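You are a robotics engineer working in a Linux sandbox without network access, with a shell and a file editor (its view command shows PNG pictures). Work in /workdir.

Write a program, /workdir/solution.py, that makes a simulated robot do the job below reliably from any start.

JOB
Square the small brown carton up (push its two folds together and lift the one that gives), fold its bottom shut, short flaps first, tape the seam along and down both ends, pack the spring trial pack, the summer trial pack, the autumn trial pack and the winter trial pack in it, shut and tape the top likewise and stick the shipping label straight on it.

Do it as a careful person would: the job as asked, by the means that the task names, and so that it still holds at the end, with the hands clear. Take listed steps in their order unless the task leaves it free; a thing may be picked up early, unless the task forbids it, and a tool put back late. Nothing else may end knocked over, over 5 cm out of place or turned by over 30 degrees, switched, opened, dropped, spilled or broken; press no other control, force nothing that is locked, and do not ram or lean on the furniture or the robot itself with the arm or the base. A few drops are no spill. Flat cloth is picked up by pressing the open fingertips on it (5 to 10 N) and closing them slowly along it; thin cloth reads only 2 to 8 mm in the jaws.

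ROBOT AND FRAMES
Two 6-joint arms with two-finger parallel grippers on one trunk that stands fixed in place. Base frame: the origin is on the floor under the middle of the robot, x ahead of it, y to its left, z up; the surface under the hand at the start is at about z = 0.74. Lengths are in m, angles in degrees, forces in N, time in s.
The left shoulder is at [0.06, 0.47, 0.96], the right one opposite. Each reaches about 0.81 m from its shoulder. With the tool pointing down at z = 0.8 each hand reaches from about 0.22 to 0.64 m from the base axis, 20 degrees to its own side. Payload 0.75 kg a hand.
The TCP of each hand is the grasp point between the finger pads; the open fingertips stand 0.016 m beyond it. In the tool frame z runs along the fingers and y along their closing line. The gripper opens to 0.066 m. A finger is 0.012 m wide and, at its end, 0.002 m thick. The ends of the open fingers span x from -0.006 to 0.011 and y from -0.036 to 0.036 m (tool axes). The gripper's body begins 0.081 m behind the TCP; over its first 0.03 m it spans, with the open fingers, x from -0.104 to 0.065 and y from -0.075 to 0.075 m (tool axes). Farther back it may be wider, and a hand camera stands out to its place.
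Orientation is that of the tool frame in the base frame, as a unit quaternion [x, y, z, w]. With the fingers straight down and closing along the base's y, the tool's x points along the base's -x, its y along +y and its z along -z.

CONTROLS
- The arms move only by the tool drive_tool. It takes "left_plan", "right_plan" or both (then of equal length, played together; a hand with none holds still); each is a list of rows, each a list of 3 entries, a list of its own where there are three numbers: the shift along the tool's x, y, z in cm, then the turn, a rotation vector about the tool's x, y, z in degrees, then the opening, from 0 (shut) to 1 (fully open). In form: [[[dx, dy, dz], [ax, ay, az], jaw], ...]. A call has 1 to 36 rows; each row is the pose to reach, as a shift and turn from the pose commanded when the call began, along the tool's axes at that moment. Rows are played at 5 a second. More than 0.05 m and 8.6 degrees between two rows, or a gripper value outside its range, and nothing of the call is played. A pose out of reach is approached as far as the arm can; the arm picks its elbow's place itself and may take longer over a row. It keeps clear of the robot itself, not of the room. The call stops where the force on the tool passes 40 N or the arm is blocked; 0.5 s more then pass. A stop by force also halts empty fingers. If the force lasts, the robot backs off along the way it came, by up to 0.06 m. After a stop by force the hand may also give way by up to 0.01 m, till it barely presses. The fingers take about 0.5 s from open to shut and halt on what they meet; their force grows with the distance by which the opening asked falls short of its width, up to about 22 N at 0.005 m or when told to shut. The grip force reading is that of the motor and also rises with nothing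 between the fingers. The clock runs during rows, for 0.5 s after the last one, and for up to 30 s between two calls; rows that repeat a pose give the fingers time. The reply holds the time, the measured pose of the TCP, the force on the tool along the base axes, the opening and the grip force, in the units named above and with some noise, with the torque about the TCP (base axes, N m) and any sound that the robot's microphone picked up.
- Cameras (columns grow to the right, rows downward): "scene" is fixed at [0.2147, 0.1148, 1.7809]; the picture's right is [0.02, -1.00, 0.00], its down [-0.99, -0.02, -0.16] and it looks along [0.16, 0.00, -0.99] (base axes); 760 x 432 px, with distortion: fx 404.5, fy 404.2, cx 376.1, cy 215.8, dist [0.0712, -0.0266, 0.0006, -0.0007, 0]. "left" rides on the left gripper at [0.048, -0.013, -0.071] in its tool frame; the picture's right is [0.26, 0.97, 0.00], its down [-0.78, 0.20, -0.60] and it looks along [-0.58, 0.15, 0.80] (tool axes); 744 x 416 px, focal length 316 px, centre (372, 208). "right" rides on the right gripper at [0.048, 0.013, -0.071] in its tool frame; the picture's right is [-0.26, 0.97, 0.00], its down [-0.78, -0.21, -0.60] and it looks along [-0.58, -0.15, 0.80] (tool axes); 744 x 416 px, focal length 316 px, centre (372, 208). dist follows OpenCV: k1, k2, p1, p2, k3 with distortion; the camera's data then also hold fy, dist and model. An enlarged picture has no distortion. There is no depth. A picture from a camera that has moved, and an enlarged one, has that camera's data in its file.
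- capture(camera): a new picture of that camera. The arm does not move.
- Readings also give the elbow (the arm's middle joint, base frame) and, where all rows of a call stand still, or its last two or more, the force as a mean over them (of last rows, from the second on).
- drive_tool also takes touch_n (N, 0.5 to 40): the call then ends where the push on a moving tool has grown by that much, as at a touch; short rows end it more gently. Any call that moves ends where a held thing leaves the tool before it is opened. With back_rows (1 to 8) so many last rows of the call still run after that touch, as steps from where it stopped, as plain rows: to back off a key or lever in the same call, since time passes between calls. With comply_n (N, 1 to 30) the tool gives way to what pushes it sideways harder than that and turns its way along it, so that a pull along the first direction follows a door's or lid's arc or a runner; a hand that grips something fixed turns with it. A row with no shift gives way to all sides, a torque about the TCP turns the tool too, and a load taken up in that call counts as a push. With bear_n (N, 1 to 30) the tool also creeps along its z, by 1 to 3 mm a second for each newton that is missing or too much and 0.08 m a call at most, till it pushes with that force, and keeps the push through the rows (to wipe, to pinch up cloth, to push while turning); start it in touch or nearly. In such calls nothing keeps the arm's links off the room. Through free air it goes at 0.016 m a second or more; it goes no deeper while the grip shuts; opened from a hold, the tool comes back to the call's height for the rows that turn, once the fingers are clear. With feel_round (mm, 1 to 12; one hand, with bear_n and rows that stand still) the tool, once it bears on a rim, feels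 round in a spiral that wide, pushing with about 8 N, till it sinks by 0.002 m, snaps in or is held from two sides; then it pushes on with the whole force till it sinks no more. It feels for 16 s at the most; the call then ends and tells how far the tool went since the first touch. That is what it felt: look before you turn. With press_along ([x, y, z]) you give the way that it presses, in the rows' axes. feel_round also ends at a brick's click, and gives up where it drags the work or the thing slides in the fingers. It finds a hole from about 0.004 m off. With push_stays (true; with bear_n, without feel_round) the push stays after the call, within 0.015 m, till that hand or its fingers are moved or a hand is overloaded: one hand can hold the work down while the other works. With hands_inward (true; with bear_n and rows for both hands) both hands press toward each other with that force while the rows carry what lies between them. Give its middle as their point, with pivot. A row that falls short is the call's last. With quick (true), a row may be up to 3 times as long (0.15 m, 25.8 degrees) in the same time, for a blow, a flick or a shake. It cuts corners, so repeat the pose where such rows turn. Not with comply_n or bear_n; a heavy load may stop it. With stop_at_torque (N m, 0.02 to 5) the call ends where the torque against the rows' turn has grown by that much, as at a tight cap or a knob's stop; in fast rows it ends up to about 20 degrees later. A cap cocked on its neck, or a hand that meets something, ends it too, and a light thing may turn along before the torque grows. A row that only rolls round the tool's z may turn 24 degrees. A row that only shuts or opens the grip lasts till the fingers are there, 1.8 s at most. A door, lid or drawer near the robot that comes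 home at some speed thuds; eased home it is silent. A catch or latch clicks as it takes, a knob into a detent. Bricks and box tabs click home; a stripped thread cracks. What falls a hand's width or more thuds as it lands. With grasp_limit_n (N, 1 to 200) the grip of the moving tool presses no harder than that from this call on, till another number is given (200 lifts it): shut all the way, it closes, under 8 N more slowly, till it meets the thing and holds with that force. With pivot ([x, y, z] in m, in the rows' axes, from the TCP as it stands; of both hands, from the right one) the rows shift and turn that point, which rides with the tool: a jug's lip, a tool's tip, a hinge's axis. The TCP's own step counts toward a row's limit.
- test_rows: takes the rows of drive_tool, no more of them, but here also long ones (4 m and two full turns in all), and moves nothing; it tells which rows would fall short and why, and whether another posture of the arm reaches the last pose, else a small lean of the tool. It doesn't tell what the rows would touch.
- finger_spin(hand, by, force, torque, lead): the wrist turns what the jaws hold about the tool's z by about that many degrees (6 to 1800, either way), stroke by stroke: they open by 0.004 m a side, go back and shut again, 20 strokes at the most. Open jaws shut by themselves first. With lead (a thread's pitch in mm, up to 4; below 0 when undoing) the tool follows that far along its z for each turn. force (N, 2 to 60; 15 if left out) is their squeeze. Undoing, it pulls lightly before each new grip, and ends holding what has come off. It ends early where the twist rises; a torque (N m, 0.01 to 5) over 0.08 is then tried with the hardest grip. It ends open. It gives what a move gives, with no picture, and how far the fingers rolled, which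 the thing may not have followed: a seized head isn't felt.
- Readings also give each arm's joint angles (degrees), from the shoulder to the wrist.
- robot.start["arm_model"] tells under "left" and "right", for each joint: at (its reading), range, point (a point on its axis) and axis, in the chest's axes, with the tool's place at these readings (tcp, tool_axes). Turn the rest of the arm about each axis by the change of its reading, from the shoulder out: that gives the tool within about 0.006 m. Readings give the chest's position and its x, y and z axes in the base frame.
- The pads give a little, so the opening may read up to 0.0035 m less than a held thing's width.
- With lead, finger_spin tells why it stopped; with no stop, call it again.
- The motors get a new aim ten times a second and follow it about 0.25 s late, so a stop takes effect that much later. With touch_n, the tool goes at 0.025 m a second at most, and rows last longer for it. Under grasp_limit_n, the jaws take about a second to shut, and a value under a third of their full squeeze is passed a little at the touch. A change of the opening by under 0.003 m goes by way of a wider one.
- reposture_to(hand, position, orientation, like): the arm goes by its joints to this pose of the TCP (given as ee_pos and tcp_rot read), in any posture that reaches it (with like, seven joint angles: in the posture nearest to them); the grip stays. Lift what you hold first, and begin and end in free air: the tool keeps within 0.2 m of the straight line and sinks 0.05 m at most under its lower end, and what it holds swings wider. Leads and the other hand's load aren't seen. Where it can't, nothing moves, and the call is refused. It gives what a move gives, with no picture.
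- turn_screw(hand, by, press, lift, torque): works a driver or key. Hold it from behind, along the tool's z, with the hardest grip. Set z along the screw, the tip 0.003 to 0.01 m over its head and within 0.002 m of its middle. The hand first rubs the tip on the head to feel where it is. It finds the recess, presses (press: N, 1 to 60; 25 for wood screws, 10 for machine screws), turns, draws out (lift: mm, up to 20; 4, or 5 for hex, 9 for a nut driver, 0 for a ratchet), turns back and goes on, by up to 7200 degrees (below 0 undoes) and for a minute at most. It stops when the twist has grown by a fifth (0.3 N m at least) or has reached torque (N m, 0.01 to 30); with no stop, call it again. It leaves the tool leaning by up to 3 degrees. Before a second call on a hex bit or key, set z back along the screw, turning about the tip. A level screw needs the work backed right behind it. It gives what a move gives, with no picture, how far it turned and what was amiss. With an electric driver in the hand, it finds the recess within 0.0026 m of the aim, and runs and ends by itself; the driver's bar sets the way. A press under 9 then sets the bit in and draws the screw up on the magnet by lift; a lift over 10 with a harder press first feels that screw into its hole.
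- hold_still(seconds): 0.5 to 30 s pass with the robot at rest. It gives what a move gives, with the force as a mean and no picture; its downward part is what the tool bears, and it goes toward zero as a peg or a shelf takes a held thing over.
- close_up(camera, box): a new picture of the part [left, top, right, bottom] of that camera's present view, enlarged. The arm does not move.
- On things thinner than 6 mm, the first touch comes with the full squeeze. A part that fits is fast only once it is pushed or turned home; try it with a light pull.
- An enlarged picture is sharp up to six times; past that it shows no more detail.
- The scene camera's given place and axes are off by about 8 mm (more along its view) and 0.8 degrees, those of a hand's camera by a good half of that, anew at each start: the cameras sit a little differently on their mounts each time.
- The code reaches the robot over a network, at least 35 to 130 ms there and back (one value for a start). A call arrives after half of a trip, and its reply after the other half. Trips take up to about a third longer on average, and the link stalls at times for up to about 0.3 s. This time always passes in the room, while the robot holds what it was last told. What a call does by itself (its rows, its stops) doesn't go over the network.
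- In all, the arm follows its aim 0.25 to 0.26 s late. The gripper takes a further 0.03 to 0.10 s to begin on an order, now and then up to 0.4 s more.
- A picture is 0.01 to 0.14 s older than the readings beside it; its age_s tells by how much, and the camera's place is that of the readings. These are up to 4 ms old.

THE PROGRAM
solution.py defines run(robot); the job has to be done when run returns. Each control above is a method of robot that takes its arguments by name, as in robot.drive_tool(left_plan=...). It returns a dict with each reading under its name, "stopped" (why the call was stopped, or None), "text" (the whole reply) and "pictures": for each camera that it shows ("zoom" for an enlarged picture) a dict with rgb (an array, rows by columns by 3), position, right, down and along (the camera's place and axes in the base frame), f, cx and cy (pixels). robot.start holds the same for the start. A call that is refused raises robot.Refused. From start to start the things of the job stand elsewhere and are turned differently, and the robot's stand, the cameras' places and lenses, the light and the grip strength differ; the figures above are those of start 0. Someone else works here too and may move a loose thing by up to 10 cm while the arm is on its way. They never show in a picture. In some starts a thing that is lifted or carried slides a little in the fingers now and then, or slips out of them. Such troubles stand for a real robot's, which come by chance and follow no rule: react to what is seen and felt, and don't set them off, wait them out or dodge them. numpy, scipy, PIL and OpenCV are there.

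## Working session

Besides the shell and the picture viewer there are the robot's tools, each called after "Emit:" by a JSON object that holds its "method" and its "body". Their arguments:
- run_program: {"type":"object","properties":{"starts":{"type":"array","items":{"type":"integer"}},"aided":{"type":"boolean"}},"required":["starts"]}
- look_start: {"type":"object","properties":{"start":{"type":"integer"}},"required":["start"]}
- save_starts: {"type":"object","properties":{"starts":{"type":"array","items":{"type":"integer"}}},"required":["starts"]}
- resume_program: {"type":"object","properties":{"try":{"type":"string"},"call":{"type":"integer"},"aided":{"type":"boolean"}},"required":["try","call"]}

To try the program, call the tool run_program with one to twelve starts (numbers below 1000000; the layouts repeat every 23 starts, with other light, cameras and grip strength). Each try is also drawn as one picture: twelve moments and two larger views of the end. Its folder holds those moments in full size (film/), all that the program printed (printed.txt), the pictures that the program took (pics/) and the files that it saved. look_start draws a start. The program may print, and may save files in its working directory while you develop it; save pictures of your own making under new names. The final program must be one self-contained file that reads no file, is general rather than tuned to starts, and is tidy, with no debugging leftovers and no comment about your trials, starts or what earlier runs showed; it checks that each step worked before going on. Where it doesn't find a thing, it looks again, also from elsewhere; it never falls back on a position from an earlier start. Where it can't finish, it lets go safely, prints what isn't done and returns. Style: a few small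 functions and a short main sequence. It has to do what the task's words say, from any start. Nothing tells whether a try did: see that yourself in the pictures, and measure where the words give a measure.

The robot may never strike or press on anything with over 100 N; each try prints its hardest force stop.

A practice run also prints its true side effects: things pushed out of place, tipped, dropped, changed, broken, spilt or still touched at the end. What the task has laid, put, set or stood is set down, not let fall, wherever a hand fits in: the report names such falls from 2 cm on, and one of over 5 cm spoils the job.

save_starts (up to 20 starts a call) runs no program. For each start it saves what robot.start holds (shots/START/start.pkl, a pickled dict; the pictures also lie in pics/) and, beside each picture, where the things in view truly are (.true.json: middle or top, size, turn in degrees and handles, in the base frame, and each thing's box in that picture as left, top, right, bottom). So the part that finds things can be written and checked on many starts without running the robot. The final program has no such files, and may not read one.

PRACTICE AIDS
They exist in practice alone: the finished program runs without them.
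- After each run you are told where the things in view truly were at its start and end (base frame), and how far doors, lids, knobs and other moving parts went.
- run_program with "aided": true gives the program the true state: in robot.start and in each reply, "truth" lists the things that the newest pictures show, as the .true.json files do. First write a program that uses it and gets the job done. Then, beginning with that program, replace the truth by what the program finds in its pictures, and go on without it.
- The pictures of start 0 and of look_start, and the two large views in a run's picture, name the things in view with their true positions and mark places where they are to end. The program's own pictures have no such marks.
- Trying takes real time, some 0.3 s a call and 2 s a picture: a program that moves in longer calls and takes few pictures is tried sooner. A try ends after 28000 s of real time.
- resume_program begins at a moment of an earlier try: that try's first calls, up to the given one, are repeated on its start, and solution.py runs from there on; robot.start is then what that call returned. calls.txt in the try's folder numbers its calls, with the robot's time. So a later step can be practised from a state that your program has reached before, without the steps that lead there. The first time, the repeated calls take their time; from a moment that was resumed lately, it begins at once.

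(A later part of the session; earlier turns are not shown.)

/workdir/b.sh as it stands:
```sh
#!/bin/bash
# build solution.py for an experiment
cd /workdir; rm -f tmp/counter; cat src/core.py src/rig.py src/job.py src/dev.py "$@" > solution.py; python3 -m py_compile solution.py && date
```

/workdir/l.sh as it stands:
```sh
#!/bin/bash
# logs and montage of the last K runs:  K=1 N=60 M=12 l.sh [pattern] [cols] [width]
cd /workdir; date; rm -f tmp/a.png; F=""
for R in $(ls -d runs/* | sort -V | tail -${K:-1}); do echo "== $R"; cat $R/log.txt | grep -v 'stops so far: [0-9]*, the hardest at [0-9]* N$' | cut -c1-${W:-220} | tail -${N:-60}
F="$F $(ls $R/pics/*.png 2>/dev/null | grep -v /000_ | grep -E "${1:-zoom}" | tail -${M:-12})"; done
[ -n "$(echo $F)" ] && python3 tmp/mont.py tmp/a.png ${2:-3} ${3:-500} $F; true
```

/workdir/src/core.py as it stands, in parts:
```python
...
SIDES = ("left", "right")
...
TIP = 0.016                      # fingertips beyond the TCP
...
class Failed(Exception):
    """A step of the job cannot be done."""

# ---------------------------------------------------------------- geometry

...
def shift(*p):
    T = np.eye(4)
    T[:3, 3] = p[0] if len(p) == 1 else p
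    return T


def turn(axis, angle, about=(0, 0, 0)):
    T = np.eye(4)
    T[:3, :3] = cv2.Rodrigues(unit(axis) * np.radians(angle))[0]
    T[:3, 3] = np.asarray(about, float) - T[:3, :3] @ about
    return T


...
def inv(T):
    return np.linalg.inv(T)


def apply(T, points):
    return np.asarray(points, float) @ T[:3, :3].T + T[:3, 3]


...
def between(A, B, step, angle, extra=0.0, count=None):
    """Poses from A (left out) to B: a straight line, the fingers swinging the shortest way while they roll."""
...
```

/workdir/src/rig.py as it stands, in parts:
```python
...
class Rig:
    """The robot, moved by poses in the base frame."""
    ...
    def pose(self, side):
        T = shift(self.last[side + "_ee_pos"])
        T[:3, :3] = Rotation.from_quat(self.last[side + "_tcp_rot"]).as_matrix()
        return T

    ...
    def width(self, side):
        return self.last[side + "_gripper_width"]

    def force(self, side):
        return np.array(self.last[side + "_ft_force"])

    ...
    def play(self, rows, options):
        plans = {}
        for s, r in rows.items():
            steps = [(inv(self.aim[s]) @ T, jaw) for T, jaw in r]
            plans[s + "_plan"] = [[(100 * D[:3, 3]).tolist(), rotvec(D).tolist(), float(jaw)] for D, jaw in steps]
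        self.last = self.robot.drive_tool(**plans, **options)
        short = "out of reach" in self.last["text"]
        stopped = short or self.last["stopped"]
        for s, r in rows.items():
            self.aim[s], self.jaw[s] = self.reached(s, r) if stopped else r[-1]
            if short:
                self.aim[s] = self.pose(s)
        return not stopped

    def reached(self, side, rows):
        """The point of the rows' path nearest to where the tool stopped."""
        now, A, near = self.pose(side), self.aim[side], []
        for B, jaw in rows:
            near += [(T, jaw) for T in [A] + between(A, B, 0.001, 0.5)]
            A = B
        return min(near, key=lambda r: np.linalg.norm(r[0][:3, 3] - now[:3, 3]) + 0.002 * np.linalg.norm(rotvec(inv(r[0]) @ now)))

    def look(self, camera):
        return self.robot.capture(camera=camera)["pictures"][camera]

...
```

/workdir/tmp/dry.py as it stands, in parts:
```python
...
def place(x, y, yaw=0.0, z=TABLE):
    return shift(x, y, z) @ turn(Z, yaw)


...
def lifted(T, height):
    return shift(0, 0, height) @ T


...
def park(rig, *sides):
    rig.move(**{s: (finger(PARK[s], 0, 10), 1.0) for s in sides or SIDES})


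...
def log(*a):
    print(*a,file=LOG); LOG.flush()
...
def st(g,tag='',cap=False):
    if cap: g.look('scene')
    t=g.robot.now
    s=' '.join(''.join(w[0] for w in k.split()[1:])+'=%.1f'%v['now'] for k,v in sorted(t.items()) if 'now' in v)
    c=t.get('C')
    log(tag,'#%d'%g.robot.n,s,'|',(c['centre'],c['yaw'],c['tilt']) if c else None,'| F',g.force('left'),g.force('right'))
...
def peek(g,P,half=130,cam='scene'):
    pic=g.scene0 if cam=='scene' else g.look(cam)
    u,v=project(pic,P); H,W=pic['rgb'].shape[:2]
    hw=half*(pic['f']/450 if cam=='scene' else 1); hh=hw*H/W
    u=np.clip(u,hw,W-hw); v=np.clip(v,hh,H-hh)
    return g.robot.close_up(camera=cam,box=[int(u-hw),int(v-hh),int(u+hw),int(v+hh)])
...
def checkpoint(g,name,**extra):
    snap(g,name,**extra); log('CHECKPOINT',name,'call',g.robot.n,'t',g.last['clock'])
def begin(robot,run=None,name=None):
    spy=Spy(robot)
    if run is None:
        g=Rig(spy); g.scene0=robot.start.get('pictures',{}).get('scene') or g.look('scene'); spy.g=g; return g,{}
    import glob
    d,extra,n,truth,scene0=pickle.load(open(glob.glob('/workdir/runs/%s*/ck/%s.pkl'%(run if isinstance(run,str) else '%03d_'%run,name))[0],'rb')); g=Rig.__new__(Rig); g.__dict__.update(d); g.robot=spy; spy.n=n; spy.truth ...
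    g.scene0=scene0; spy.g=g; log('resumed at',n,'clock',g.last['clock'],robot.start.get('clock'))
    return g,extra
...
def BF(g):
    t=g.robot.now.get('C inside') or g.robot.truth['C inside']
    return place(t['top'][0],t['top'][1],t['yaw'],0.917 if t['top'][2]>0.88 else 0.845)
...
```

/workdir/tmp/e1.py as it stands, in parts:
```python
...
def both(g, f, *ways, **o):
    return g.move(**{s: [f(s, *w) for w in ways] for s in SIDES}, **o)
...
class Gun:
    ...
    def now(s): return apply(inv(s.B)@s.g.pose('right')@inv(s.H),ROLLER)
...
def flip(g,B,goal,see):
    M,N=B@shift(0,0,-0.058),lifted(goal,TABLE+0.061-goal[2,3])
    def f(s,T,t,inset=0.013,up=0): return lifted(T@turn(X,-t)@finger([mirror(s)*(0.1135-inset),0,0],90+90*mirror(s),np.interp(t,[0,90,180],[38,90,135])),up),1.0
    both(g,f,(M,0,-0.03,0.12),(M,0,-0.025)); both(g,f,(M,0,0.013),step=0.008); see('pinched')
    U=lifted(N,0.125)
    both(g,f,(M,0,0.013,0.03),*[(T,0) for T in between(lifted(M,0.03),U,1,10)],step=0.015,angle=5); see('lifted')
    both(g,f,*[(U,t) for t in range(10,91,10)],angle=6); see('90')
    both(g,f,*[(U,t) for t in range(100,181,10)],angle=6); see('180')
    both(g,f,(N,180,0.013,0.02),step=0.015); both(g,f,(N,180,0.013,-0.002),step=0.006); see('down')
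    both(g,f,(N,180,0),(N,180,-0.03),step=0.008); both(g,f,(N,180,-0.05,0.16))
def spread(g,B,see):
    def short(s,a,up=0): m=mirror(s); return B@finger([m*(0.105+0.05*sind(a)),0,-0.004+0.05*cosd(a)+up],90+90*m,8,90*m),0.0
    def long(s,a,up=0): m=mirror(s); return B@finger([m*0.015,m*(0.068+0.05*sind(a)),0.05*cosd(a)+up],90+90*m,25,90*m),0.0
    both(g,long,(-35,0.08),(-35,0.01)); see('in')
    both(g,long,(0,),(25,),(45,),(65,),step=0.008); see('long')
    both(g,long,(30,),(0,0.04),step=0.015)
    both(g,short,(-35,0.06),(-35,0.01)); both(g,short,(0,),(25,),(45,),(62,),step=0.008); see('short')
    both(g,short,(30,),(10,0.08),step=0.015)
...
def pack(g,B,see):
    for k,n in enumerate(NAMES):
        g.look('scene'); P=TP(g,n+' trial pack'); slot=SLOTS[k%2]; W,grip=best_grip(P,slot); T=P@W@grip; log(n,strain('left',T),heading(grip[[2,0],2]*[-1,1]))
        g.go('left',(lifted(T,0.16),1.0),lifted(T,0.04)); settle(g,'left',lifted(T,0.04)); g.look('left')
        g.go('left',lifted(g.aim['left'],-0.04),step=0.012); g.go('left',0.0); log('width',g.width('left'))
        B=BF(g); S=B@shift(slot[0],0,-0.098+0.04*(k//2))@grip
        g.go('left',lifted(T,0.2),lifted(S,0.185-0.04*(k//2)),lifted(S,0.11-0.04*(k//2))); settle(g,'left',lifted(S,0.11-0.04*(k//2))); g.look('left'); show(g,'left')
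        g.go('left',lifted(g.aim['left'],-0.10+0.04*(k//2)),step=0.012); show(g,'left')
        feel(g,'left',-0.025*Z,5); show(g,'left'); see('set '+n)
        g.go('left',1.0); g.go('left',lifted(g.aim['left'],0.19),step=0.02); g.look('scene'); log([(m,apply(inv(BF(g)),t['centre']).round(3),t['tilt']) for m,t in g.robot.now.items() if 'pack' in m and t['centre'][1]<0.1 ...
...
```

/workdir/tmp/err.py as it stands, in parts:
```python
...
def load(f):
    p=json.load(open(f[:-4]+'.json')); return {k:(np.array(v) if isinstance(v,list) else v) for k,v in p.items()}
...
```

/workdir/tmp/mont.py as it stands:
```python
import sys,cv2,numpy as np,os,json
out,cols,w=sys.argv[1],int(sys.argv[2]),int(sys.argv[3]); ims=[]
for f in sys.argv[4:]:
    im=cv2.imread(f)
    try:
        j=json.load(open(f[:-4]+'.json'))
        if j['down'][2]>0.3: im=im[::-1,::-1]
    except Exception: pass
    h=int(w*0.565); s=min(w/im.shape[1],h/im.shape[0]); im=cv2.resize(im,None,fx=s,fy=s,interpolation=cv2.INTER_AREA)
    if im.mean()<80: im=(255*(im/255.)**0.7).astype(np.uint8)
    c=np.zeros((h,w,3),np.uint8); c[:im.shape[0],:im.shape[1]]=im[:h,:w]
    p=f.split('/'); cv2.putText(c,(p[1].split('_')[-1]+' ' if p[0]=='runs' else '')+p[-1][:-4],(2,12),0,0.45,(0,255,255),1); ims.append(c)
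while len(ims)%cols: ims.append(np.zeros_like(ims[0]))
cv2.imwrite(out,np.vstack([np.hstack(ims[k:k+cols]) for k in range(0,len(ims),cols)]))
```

```bash
cd /workdir; N=80 W=230 M=16 ./l.sh 'zoom' 4 440
```

```text
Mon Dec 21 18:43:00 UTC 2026
== runs/044_start11
resumed at 188 clock 316.3 316.3
pinched #192 bbf=90.3 bw=90.9 fbf=89.6 ftf=1.4 lbf=89.9 lw=89.2 rbf=89.9 rtf=-0.0 rw=89.2 | ([0.323, -0.186, 0.867], -38.0, 90) | F [-7.9 10.   1.2] [12.7 -1.8 -1.7]
lifted #194 bbf=90.2 bw=90.9 fbf=89.6 ftf=1.1 lbf=89.9 lw=89.2 rbf=89.9 rtf=-0.0 rw=89.1 | ([0.296, -0.004, 0.867], -87.0, 90) | F [-0.4  8.  -1.4] [ 4.5 -5.6 -1.7]
90 #196 bbf=90.2 bw=90.9 fbf=89.6 ftf=12.0 lbf=89.9 lw=89.1 rbf=89.9 rtf=-0.0 rw=89.1 | ([0.279, 0.004, 0.865], -89.0, 90) | F [ 5.4  9.8 19.3] [ 3.4 -5.3  0. ]
180 #198 bbf=90.1 bw=90.9 fbf=89.6 ftf=5.9 lbf=89.8 lw=89.1 rbf=89.8 rtf=-0.0 rw=89.1 | ([0.237, 0.014, 0.866], -88.0, 90) | F [-3.8  2.2  0.5] [-3.7 -1.   0.2]
  #199 drive_tool: stopped in row 6 (right hand): the force on the tool passed its limit at 55 N (the reading | 
  #200 drive_tool: stopped in row 7 (left hand): the force on the tool passed its limit at 43 N (the readings | 
down #201 bbf=90.1 bw=90.9 fbf=89.6 ftf=-3.2 lbf=89.8 lw=89.1 rbf=89.8 rtf=0.4 rw=89.1 | ([0.282, 0.016, 0.866], -89.0, 91) | F [0.4 0.5 1.7] [-2.6 -2.1  5.1]
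  #202 drive_tool: stopped in row 7 (left hand): the force on the tool passed its limit at 47 N (the readings | 
upright #207 bbf=90.0 bw=90.9 fbf=89.7 ftf=-1.0 lbf=89.7 ltf=0.3 lw=89.1 rbf=89.7 | ([0.284, 0.13, 0.866], -81.0, 90) | F [ 3.4 -0.3  0.7] [3.5 0.1 0.5]
CHECKPOINT upright call 207 t 347.9
  LIMIT right -99.0 [0.4012 0.1267 1.0525] [52. 40. 32. 12. 93. 47.]
  LIMIT right -99.0 [0.4012 0.1267 0.9825] [52. 40. 32. 12. 93. 47.]
  #208 drive_tool:  | right hand out of reach, approached as far as the arm can: row 16 (row 16: the arm is stretched; short by 0.018 m and 1.0 degrees)
in #209 bbf=90.0 bw=90.9 fbf=89.7 ftf=-1.0 lbf=89.7 ltf=0.3 lw=89.1 rbf=89.7 rw=89.1 | ([0.284, 0.13, 0.866], -81.0, 90) | F [-2.1  2.1 -0.6] [-0.3  0.1 -0.9]
  LIMIT right -99.0 [0.4296 0.1311 0.9815] [45. 49. 13. 18. 92. 51.]
  LIMIT right -99.0 [0.4504 0.1344 0.9768] [45. 49. 13. 18. 92. 51.]
  LIMIT right -99.0 [0.4645 0.1367 0.9669] [45. 49. 13. 18. 92. 51.]
  LIMIT right -99.0 [0.4743 0.1382 0.9526] [45. 49. 13. 18. 92. 51.]
  #210 drive_tool:  | right hand out of reach, approached as far as the arm can: row 2 (row 2: the arm is stretched; short by 0.008 m and 1.0 degrees)
long #211 bbf=90.0 bw=90.9 fbf=89.7 ftf=-1.0 lbf=89.7 ltf=0.3 lw=89.1 rbf=89.7 rw=89.1 | ([0.284, 0.13, 0.866], -81.0, 90) | F [-2.5  1.6 -0.6] [-2.  -2.  -0.5]
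  LIMIT right -99.0 [0.4543 0.1351 0.9748] [45. 48. 15. 18. 90. 50.]
  LIMIT right -99.0 [0.4296 0.1311 1.0215] [45. 48. 15. 18. 90. 50.]
  #212 drive_tool:  | right hand out of reach, approached as far as the arm can: row 1 (row 1: the arm is stretched; short by 0.012 m and 1.0 degrees)
  LIMIT right -99.0 [0.3713 0.0644 1.0298] [45. 48. 17. 18. 89. 50.]
  LIMIT right -99.0 [0.3713 0.0644 0.9798] [45. 48. 17. 18. 89. 50.]
  #213 drive_tool:  | right hand out of reach, approached as far as the arm can: row 1 (row 1: the arm is stretched; short by 0.022 m and 6.0 degrees)
  LIMIT right -99.0 [0.3758 0.0361 0.9788] [46. 49. 14. 18. 91. 50.]
  LIMIT right -99.0 [0.3791 0.0152 0.9742] [55. 50. 28.  6. 96. 47.]
  #214 drive_tool:  | right hand out of reach, approached as far as the arm can: row 9 (row 9: the arm is stretched; short by 0.007 m and 2.0 degrees)
short #215 bbf=90.0 bw=90.9 fbf=89.7 lbf=89.7 ltf=0.3 lw=89.1 rbf=89.7 rtf=0.9 rw=89.1 | ([0.284, 0.13, 0.866], -81.0, 90) | F [-3.5  2.3 -2.4] [4.5 5.3 0.7]
  LIMIT right -99.0 [0.3771 0.0275 1.0581] [ 55.  51.  22.   6. 100.  47.]
  #216 drive_tool:  | right hand out of reach, approached as far as the arm can: row 6 (row 6: the arm is stretched; short by 0.009 m and 0.0 degrees)
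spread #218 bbf=90.0 bw=90.9 fbf=89.7 ftf=-1.0 lbf=89.7 ltf=0.3 lw=89.1 rbf=89.7 | ([0.284, 0.13, 0.866], -81.0, 90) | F [ 3.2 -1.3  0.9] [3.3 0.4 1.4]
CHECKPOINT spread call 218 t 364.0
spring 14.925773162852876 15.000000000000014
width 0.0521
 l #227 t376 p [0.3639 0.1125 0.9664] e [ 1. -1. 11.] [ 0.2 -1.2 -0.4] F [0.6 0.1 0. ] M [0.16, 0.05, -0.01] w 0.0514 q [ 46.  15.  90.   9.  63. -38.]
  #228 drive_tool: stopped in row 9 (left hand): the force on the tool passed its limit at 44 N (the readings | 
 l #228 t378 p [0.3813 0.1045 0.9357] e [19. -9. -0.] [-5.1 -4.7  1.1] F [-1.6  1.8  4.2] M [-0.19, 0.01, 0.05] w 0.0518 q [ 45.  16.  95.  12.  50. -41.]
 l #229 t380 p [0.3826 0.102  0.9363] e [ 20. -12.   0.] [-5.8 -5.   1.3] F [-1.1  0.2  3.1] M [-0.12, -0.08, 0.01] w 0.0518 q [ 45.  16.  95.  12.  50. -42.]
set spring #230 bbf=90.0 bw=90.9 fbf=89.7 ftf=-1.3 lbf=89.7 lw=89.1 rbf=89.7 rtf=1.3 rw=89.1 | ([0.297, 0.123, 0.866], -79.0, 91) | F [-1.1  0.2  3.1] [-0.6 -0.1 -0.1]
[('spring trial pack', array([0.057, 0.003, 0.022]), 1)]
summer 0.2750581128077709 9.999999999999996
width 0.0002
 l #247 t401 p [0.3619 0.1612 0.9657] e [16. -6. -6.] [-5.8 -5.5  1.4] F [-3.2  3.7 -1.4] M [-0.11, -0.05, 0.0] w 0.0002 q [ 43.  11.  95.   6.  66. -38.]
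  #248 drive_tool: stopped in row 8 (left hand): the force on the tool passed its limit at 49 N (the readings | 
 l #248 t403 p [0.3814 0.1442 0.9339] e [ 35. -23.   0.] [-9.6 -9.1  2.4] F [-0.4 -3.2  7. ] M [-0.11, -0.12, 0.02] w 0.0005 q [ 43.  14.  97.   7.  55. -39.]
 l #249 t405 p [0.3785 0.1437 0.9342] e [ 32. -23.   1.] [-9.4 -8.6  2.2] F [-1.2  0.6  2.3] M [-0.04, -0.09, -0.01] w 0.0001 q [ 43.  14.  97.   8.  56. -39.]
set summer #250 bbf=90.1 bw=90.9 fbf=89.7 ftf=1.2 lbf=89.8 rbf=89.8 rtf=1.3 rw=89.1 | ([0.3, 0.109, 0.866], -79.0, 91) | F [-1.2  0.6  2.3] [ 0.2 -0.5 -0.6]
[('spring trial pack', array([0.056, 0.009, 0.022]), 1)]
autumn 3.137525565128781 15.000000000000014
width 0.0
 l #268 t430 p [0.355  0.0808 0.9746] e [ 41. -45.  56.] [-16.3 -13.6   1.9] F [-1.1 -3.1 32.5] M [-0.11, -0.19, 0.04] w 0.0 q [ 50.  16.  86.   8.  62. -29.]
  #269 drive_tool: stopped in row 3 (left hand): the force on the tool passed its limit at 42 N (the readings | 
 l #269 t432 p [0.3617 0.0829 0.9759] e [ 47. -43.  58.] [-16.8 -14.1   2.3] F [1.3 0.3 1.9] M [-0.08, -0.2, 0.0] w 0.0 q [ 49.  16.  86.   8.  62. -30.]
 l #270 t433 p [0.3628 0.0824 0.976 ] e [ 48. -43.  58.] [-17.  -14.3   2.4] F [-1.4  1.1  0.5] M [-0.06, -0.12, 0.0] w 0.0 q [ 49.  16.  86.   8.  62. -30.]
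set autumn #271 bbf=90.1 bw=90.9 fbf=89.8 ftf=5.9 lbf=89.8 lw=89.1 rbf=89.8 rtf=1.3 rw=89.1 | ([0.262, 0.106, 0.866], -76.0, 90) | F [-1.4  1.1  0.5] [-0.3 -0.6 -0.5]
[('spring trial pack', array([0.054, 0.007, 0.022]), 1)]
winter 8.325481059026563 15.000000000000014
width 0.0
  #287 drive_tool: stopped in row 1 (left hand): the force on the tool passed its limit at 48 N (the readings | 
 l #289 t458 p [0.3346 0.1473 0.9628] e [ 66. -50.  51.] [-19.1 -16.6   3.4] F [ 1.4 -1.3 -2.2] M [-0.09, -0.03, 0.04] w 0.0 q [ 46.   6. 103.   8.  57. -33.]
 l #290 t460 p [0.3566 0.1292 0.9351] e [ 88. -68.  83.] [-21.3 -18.9   3.6] F [-6.   9.4 20.1] M [0.29, 0.11, -0.08] w 0.0 q [ 46.  11. 102.   9.  50. -34.]
 l #291 t461 p [0.3638 0.1256 0.9345] e [ 96. -72.  82.] [-22.  -19.7   4. ] F [ 1.6 -2.9  3.1] M [-0.02, -0.07, 0.02] w 0.0 q [ 46.  12. 102.   9.  48. -35.]
set winter #292 bbf=90.1 bw=90.9 fbf=89.8 ftf=-0.6 lbf=89.8 lw=89.1 rbf=89.8 rtf=1.3 rw=89.1 | ([0.279, 0.081, 0.866], -75.0, 91) | F [ 1.6 -2.9  3.1] [ 0.   0.1 -0.1]
[('spring trial pack', array([0.013, 0.008, 0.047]), 90)]
packed #297 bbf=90.1 bw=90.9 fbf=89.8 ftf=1.8 lbf=89.8 lw=89.1 rbf=89.8 rw=89.1 | ([0.256, 0.074, 0.866], -74.0, 90) | F [2.4 0.  3. ] [-0.7  0.6  0.8]
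CHECKPOINT packed call 297 t 468.0
```

View /workdir/tmp/a.png

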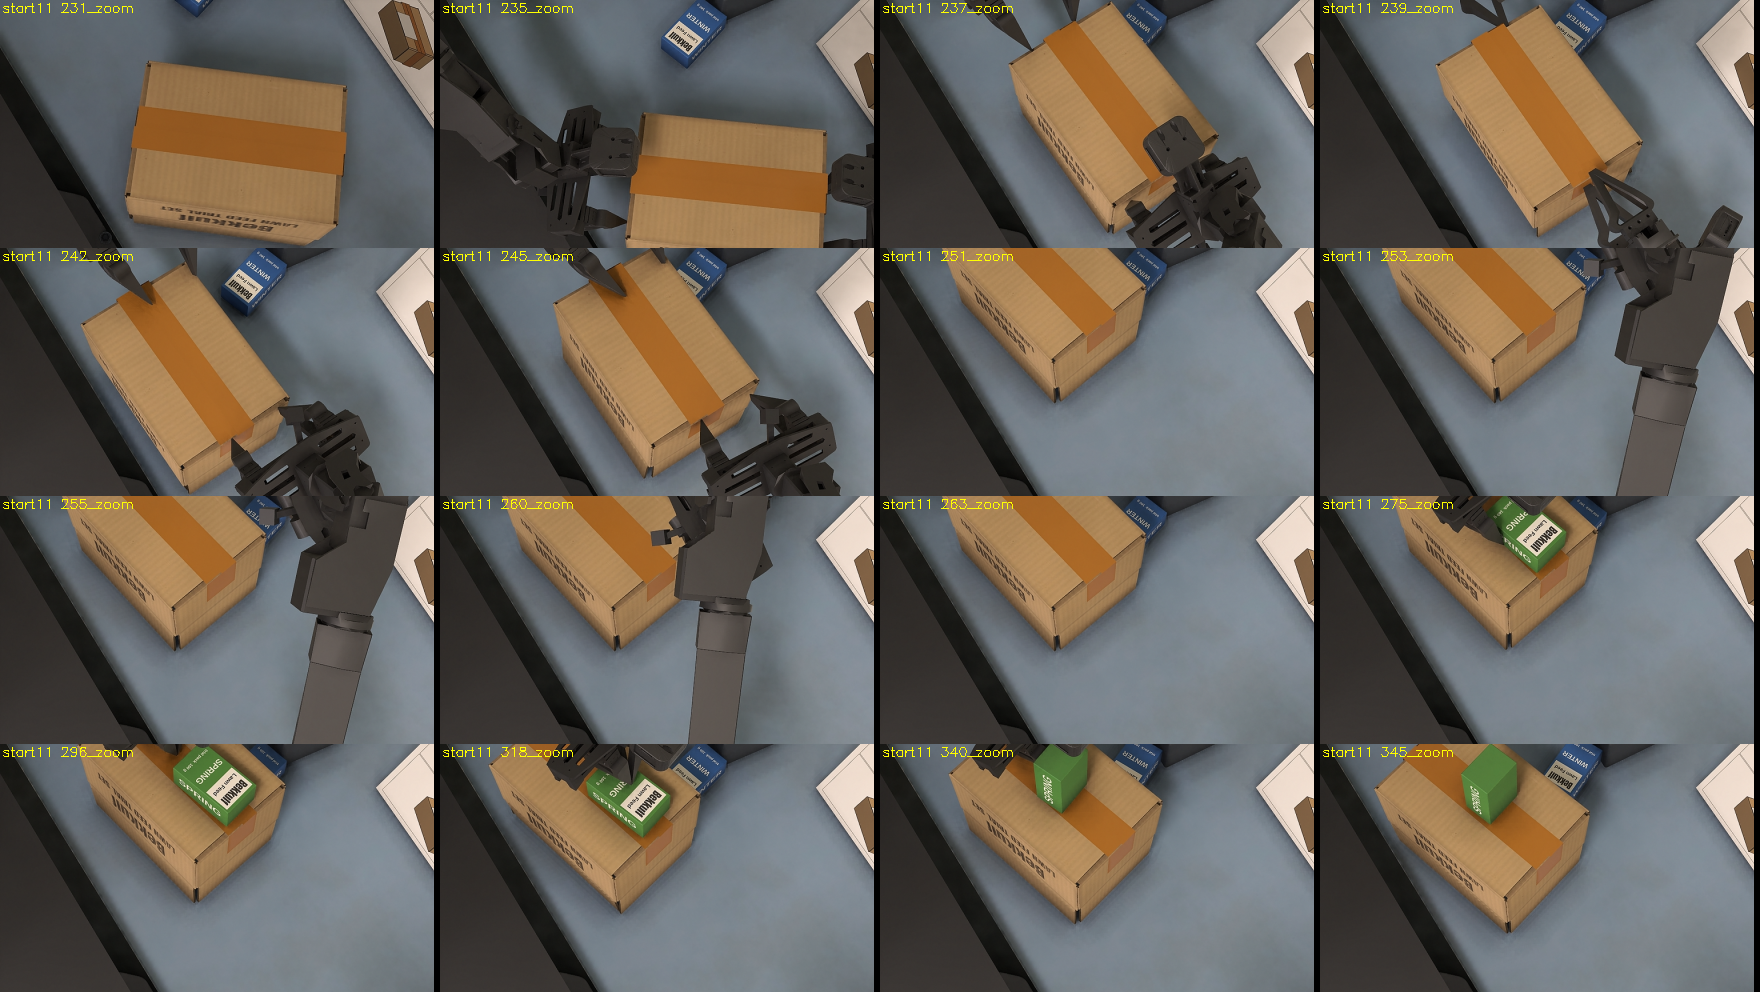

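```bash
cd /workdir; cat > tmp/ck.py <<'E'
import sys,pickle,glob
exec(open('src/core.py').read()); exec(open('src/rig.py').read()); np.set_printoptions(precision=4,suppress=True,linewidth=200)
def ck(run,n):
    d,extra,_,truth,_=pickle.load(open(glob.glob('runs/%s*/ck/%s.pkl'%(run,n))[0],'rb')); g=Rig.__new__(Rig); g.__dict__.update(d); g.truth=truth; return g
E
python3 - <<'E'
exec(open('tmp/ck.py').read())
for run,n in (('040',107),('040',109),('044',191),('044',193),('044',195),('044',197)):
    g=ck(run,n); t=ck(run,n+1).truth['C inside']; B=place=shift(t['top'][0],t['top'][1],0.917)@turn(Z,t['yaw'])
    for s in SIDES:
        P=inv(B)@g.pose(s); A=inv(B)@g.aim[s]
        print(run,n,s,apply(P,[[0,-.034,TIP],[0,.034,TIP]]).round(3).tolist(),'e',((P-A)[:3,3]*1000).round(),g.force(s),g.width(s))
for n in (199,229,228): print(n,[l for l in ck('044',n).last['text'].split('\n') if 'stop' in l])
E
```

```text
040 107 left [[-0.118, -0.021, -0.071], [-0.113, 0.043, -0.051]] e [-19.  14. -11.] [-5.8 22.   2.1] 0.066
040 107 right [[0.117, 0.036, -0.044], [0.115, -0.029, -0.064]] e [21. 14. -4.] [ -1.4 -20.7   1.8] 0.0661
040 109 left [[-0.115, -0.03, -0.062], [-0.111, 0.035, -0.044]] e [-15. -15.  -3.] [-8.   6.7  1.7] 0.066
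040 109 right [[0.116, 0.047, -0.035], [0.114, -0.018, -0.055]] e [22. -4.  5.] [ 4.9 -7.3  1.5] 0.0661
044 191 left [[-0.115, -0.038, -0.063], [-0.11, 0.03, -0.061]] e [-8. -9. -4.] [-7.9 10.   1.2] 0.0658
044 191 right [[0.117, 0.022, -0.076], [0.113, -0.046, -0.074]] e [ 19. -10. -17.] [12.7 -1.8 -1.7] 0.0658
044 193 left [[-0.112, -0.044, -0.003], [-0.109, 0.023, -0.001]] e [ -9.   7. -11.] [-0.4  8.  -1.4] 0.0658
044 193 right [[0.117, 0.016, -0.01], [0.113, -0.052, -0.009]] e [ 15.  11. -18.] [ 4.5 -5.6 -1.7] 0.0658
044 195 left [[-0.111, 0.028, 0.069], [-0.106, 0.033, 0.002]] e [-13.  33.  26.] [ 5.4  9.8 19.3] 0.0629
044 195 right [[0.117, 0.005, -0.033], [0.117, 0.005, 0.035]] e [11. 11. -8.] [ 3.4 -5.3  0. ] 0.0649
044 197 left [[-0.081, 0.072, 0.01], [-0.083, 0.004, 0.009]] e [ 0. -1.  0.] [-3.8  2.2  0.5] 0.066
044 197 right [[0.12, -0.005, 0.003], [0.122, 0.063, 0.003]] e [ 2. -3. -6.] [-3.7 -1.   0.2] 0.0656
199 ['stops so far: 1, the hardest at 55 N', 'stopped in row 6 (right hand): the force on the tool passed its limit at 55 N (the readings are from after the stop); the commanded pose is now the measured one']
229 ['stops so far: 4, the hardest at 55 N', "stopped in row 4 (left hand): the force on the tool changed by as much as was asked; the commanded pose now lies on the row's line, as far along as the tool got"]
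228 ['stops so far: 4, the hardest at 55 N', 'stopped in row 9 (left hand): the force on the tool passed its limit at 44 N (the readings are from after the stop); the commanded pose is now the measured one']
```

```bash
cd /workdir; python3 - <<'E'
s=open('src/rig.py').read()
s=s.replace('''        short = "out of reach" in self.last["text"]
        stopped = short or self.last["stopped"]
        for s, r in rows.items():
            self.aim[s], self.jaw[s] = self.reached(s, r) if stopped else r[-1]
            if short:
                self.aim[s] = self.pose(s)
        return not stopped
''','''        text = self.last["text"]
        stopped = "out of reach" in text or self.last["stopped"]
        for s, r in rows.items():
            self.aim[s], self.jaw[s] = self.reached(s, r) if stopped else r[-1]
            if stopped and "row's line" not in text:
                self.aim[s] = self.pose(s)
        if stopped and not options.get("touch_n"):
            raise Stopped(self.last["stopped"] or "a pose is out of reach")
        return not stopped
''')
open('src/rig.py','w').write(s)
s=open('src/core.py').read()
s=s.replace('''# ---------------------------------------------------------------- geometry''','''class Stopped(Failed):
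    """A move has ended early."""


# ---------------------------------------------------------------- geometry''')
open('src/core.py','w').write(s)
s=open('tmp/pack.py').read()
s=s.replace('0.013','0.023').replace("both(g,f,(M,0,0.023,0.03),*[(T,0) for T in between(lifted(M,0.03),U,1,10)],step=0.015,angle=5); see('lifted')","both(g,f,(M,0,0.023,0.03),*[(T,0) for T in between(lifted(M,0.03),U,1,10)],step=0.02,angle=7); see('lifted')\n    if BF(g)[2,3]>0 and g.robot.now['C inside']['top'][2]<0.92: raise Failed('not lifted')")
s=s.replace("angle=6); see('90')","angle=8); see('90')").replace("angle=6); see('180')","angle=8); see('180')\n    if g.robot.now['C inside']['top'][2]<0.92: raise Failed('not flipped')")
s=s.replace("log('width',g.width('left'))","log('width',g.width('left'))\n        if g.width('left')<0.04: raise Failed('missed')")
open('tmp/pack.py','w').write(s)
E
cat tmp/tape.py tmp/pack.py > tmp/e1.py; cat >> tmp/e1.py <<'E'
UP=place(0.35,0.0,-90,0.845)
def run(robot):
    g,x=begin(robot,'043','done'); g.look('scene')
    def see(tag): peek(g,[0.36,-0.02,0.85],130); st(g,tag)
    try:
        flip(g,BF(g),UP,see); park(g); see('upright'); checkpoint(g,'upright')
        spread(g,BF(g),see); park(g); see('spread'); checkpoint(g,'spread')
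        pack(g,BF(g),see); park(g); see('packed'); checkpoint(g,'packed')
    except Failed as e: log('FAILED',e); see('failed')
E
./b.sh tmp/e1.py
```

```text
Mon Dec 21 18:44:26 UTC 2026
```

Emit:
{"method": "resume_program", "body": {"try": "043_start11", "call": 188, "aided": true}}

```text
start 11: the program ran to its end; ended at 336 s after 11 calls; force stops 0; side effects: trial carton right is still touched; trial carton left is still touched; picture: runs/045_start11/film.png
truly, at the start (base frame, m): small brown carton middle [0.387, -0.12, 0.742], turned -88.0 degrees; spring trial pack middle [0.31, 0.357, 0.76], turned -109.0 degrees; small brown carton inside top [0.343, -0.122, 0.818], turned -88.0 degrees; summer trial pack middle [0.29, 0.193, 0.76], turned 73.0 degrees; autumn trial pack middle [0.442, 0.344, 0.76], turned 149.0 degrees; winter trial pack middle [0.438, 0.142, 0.76], turned 128.0 degrees; shipping label middle [0.575, 0.172, 0.815], turned -97.0 degrees; small brown carton left wall middle [0.386, -0.085, 0.748], turned to 2.0 degrees (shut 90.0, open 0.0); small brown carton left bottom flap middle [0.301, -0.088, 0.748], turned to 0.0 degrees (shut 90.0, open 0.0); small brown carton front bottom flap middle [0.298, -0.123, 0.742], turned to 0.0 degrees (shut 90.0, open 0.0); small brown carton left top flap middle [0.471, -0.083, 0.748], turned to 0.0 degrees (shut 90.0, open 0.0); small brown carton front top flap middle [0.476, -0.118, 0.742], turned to 0.0 degrees (shut 90.0, open 0.0); small brown carton back wall middle [0.392, -0.27, 0.751], turned to 178.0 degrees (shut 90.0, open 0.0); small brown carton back bottom flap middle [0.303, -0.273, 0.751], turned to 0.0 degrees (shut 90.0, open 0.0); small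 brown carton back top flap middle [0.48, -0.267, 0.751], turned to 0.0 degrees (shut 90.0, open 0.0); label feeder middle [0.601, 0.168, 0.777], turned -97.0 degrees
truly, at the end (base frame, m): small brown carton middle [0.424, -0.007, 0.938], turned -91.0 degrees; spring trial pack middle [0.31, 0.357, 0.76], turned -109.0 degrees; small brown carton inside top [0.364, -0.001, 0.873], turned -91.0 degrees; summer trial pack middle [0.571, 0.409, 0.76], turned 91.0 degrees; autumn trial pack middle [0.442, 0.344, 0.76], turned 149.0 degrees; winter trial pack middle [0.495, 0.117, 0.76], turned 107.0 degrees; shipping label middle [0.575, 0.172, 0.815], turned -97.0 degrees; small brown carton left wall middle [0.352, 0.106, 0.924], turned to 89.1 degrees (shut 90.0, open 0.0); small brown carton right wall middle [0.349, -0.117, 0.906], turned to 89.1 degrees (shut 90.0, open 0.0); small brown carton left bottom flap middle [0.366, 0.071, 0.876], turned to 89.8 degrees (shut 90.0, open 0.0); small brown carton right bottom flap middle [0.364, -0.076, 0.865], turned to 89.8 degrees (shut 90.0, open 0.0); small brown carton right top flap middle [0.324, -0.123, 0.987], turned to -0.0 degrees (shut 90.0, open 0.0); small brown carton left top flap middle [0.326, 0.1, 1.004], turned to 0.3 degrees (shut 90.0, open 0.0); small brown carton front bottom flap middle [0.403, -0.002, 0.878], turned to 89.6 degrees (shut 90.0, open 0.0); small brown carton back bottom flap middle [0.329, -0.002, 0.855], turned to 90.1 degrees (shut 90.0, open 0.0); small brown carton front top flap middle [0.396, -0.013, 1.022], turned to 1.3 degrees (shut 90.0, open 0.0)
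truly, parts that move: small brown carton left wall turns from 90 (shut) to 0 (open) degrees: 2 at the start, 2 to 89.2 on the way, 89.1 at the end; small brown carton left bottom flap turns from 90 (shut) to 0 (open) degrees: 0 at the start, 0 to 89.9 on the way, 89.8 at the end; small brown carton front bottom flap turns from 90 (shut) to 0 (open) degrees: 0 at the start, 0 to 89.6 on the way, 89.6 at the end; small brown carton left top flap turns from 90 (shut) to 0 (open) degrees: 0 at the start, 0 to 0.3 on the way, 0.3 at the end; small brown carton front top flap turns from 90 (shut) to 0 (open) degrees: 0 at the start, 0 to 2.1 on the way, 1.3 at the end; small brown carton back wall turns from 90 (shut) to 0 (open) degrees: 178 at the start, 90.8 to 178 on the way, 90.9 at the end; small brown carton back bottom flap turns from 90 (shut) to 0 (open) degrees: 0 at the start, 0 to 90.3 on the way, 90.1 at the end; small brown carton back top flap turns from 90 (shut) to 0 (open) degrees: 0 at the start, 0 to 0 on the way, 0 at the end
```

```bash
cd /workdir; N=80 W=230 M=16 ./l.sh 'zoom' 4 440
```

```text
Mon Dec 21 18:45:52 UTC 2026
== runs/045_start11
resumed at 188 clock 316.3 316.3
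pinched #192 bbf=90.3 bw=90.9 fbf=89.6 ftf=1.3 lbf=89.9 lw=89.2 rbf=89.9 rtf=-0.0 rw=89.2 | ([0.323, -0.189, 0.868], -39.0, 90) | F [-11.5  13.7   1.5] [15.8 -5.  -1.6]
lifted #194 bbf=90.2 bw=90.9 fbf=89.6 ftf=1.3 lbf=89.9 lw=89.2 rbf=89.9 rtf=-0.0 rw=89.2 | ([0.306, -0.007, 0.883], -88.0, 95) | F [-1.2 15.9 -2.4] [  5.7 -13.1  -1.7]
90 #196 bbf=90.1 bw=90.9 fbf=89.6 lbf=89.8 ltf=0.3 lw=89.2 rbf=89.8 rtf=-0.0 rw=89.1 | ([0.348, 0.0, 0.966], -91.0, 164) | F [ 3.2 16.4 -4.4] [  2.5 -16.   -0.8]
180 #198 bbf=90.1 fbf=89.6 ftf=1.3 lbf=89.8 ltf=0.3 lw=89.1 rbf=89.8 rtf=-0.0 rw=89.1 | ([0.424, -0.007, 0.938], -91.0, 108) | F [-5.  21.6  0.8] [ -1.9 -22.3  -0.4]
FAILED not flipped
failed #199 bbf=90.1 fbf=89.6 ftf=1.3 lbf=89.8 ltf=0.3 lw=89.1 rbf=89.8 rtf=-0.0 rw=89.1 | ([0.424, -0.007, 0.938], -91.0, 108) | F [-5.  21.6  0.8] [ -1.9 -22.3  -0.4]
```

View /workdir/tmp/a.png

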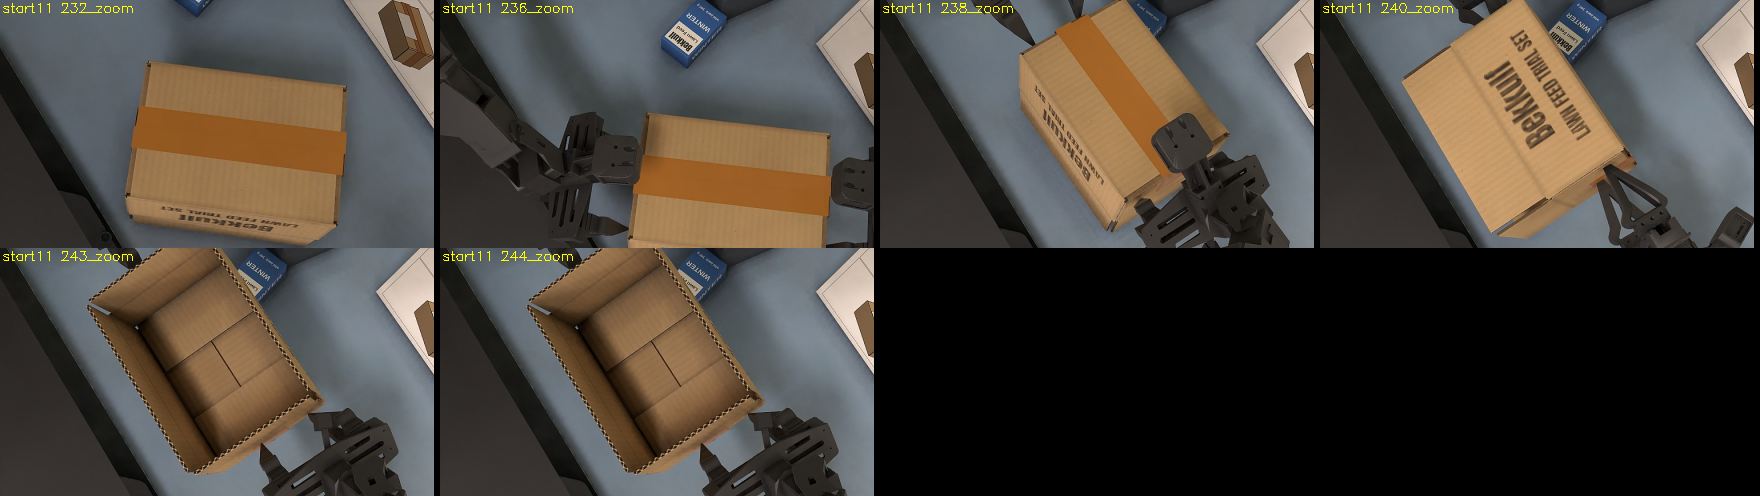

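```bash
cd /workdir; ls; ls src tmp runs | head -150
```

```text
__pycache__
b.sh
d.sh
l.sh
pics
runs
shots
solution.py
src
start0
tmp
runs:
002_start1
004_start5
005_start5
006_start5
007_start4
008_start20
009_start20
010_start20
011_start20
012_start20
013_start9
014_start9
015_start9
016_start9
017_start32
017_start55
017_start78
017_start9
018_start11
018_start8
019_start8
020_start8
021_start8
022_start11
023_start11
023_start16
024_start11
024_start8
025_start11
026_start11
027_start11
028_start11
029_start11
030_start11
031_start11
032_start11
033_start11
034_start11
035_start11
036_start11
037_start11
038_start11
039_start11
040_start11
041_start11
042_start11
043_start11
044_start11
045_start11

src:
core.py
dev.py
dev0.py
job.py
rig.py

tmp:
a.png
ck.py
dry.py
e1.py
err.py
flaps.py
guns.py
k.py
k2.py
lay.py
m0.png
m12.png
m18.png
m6.png
mont.py
pack.py
r.py
t.py
tape.py
util.py
```

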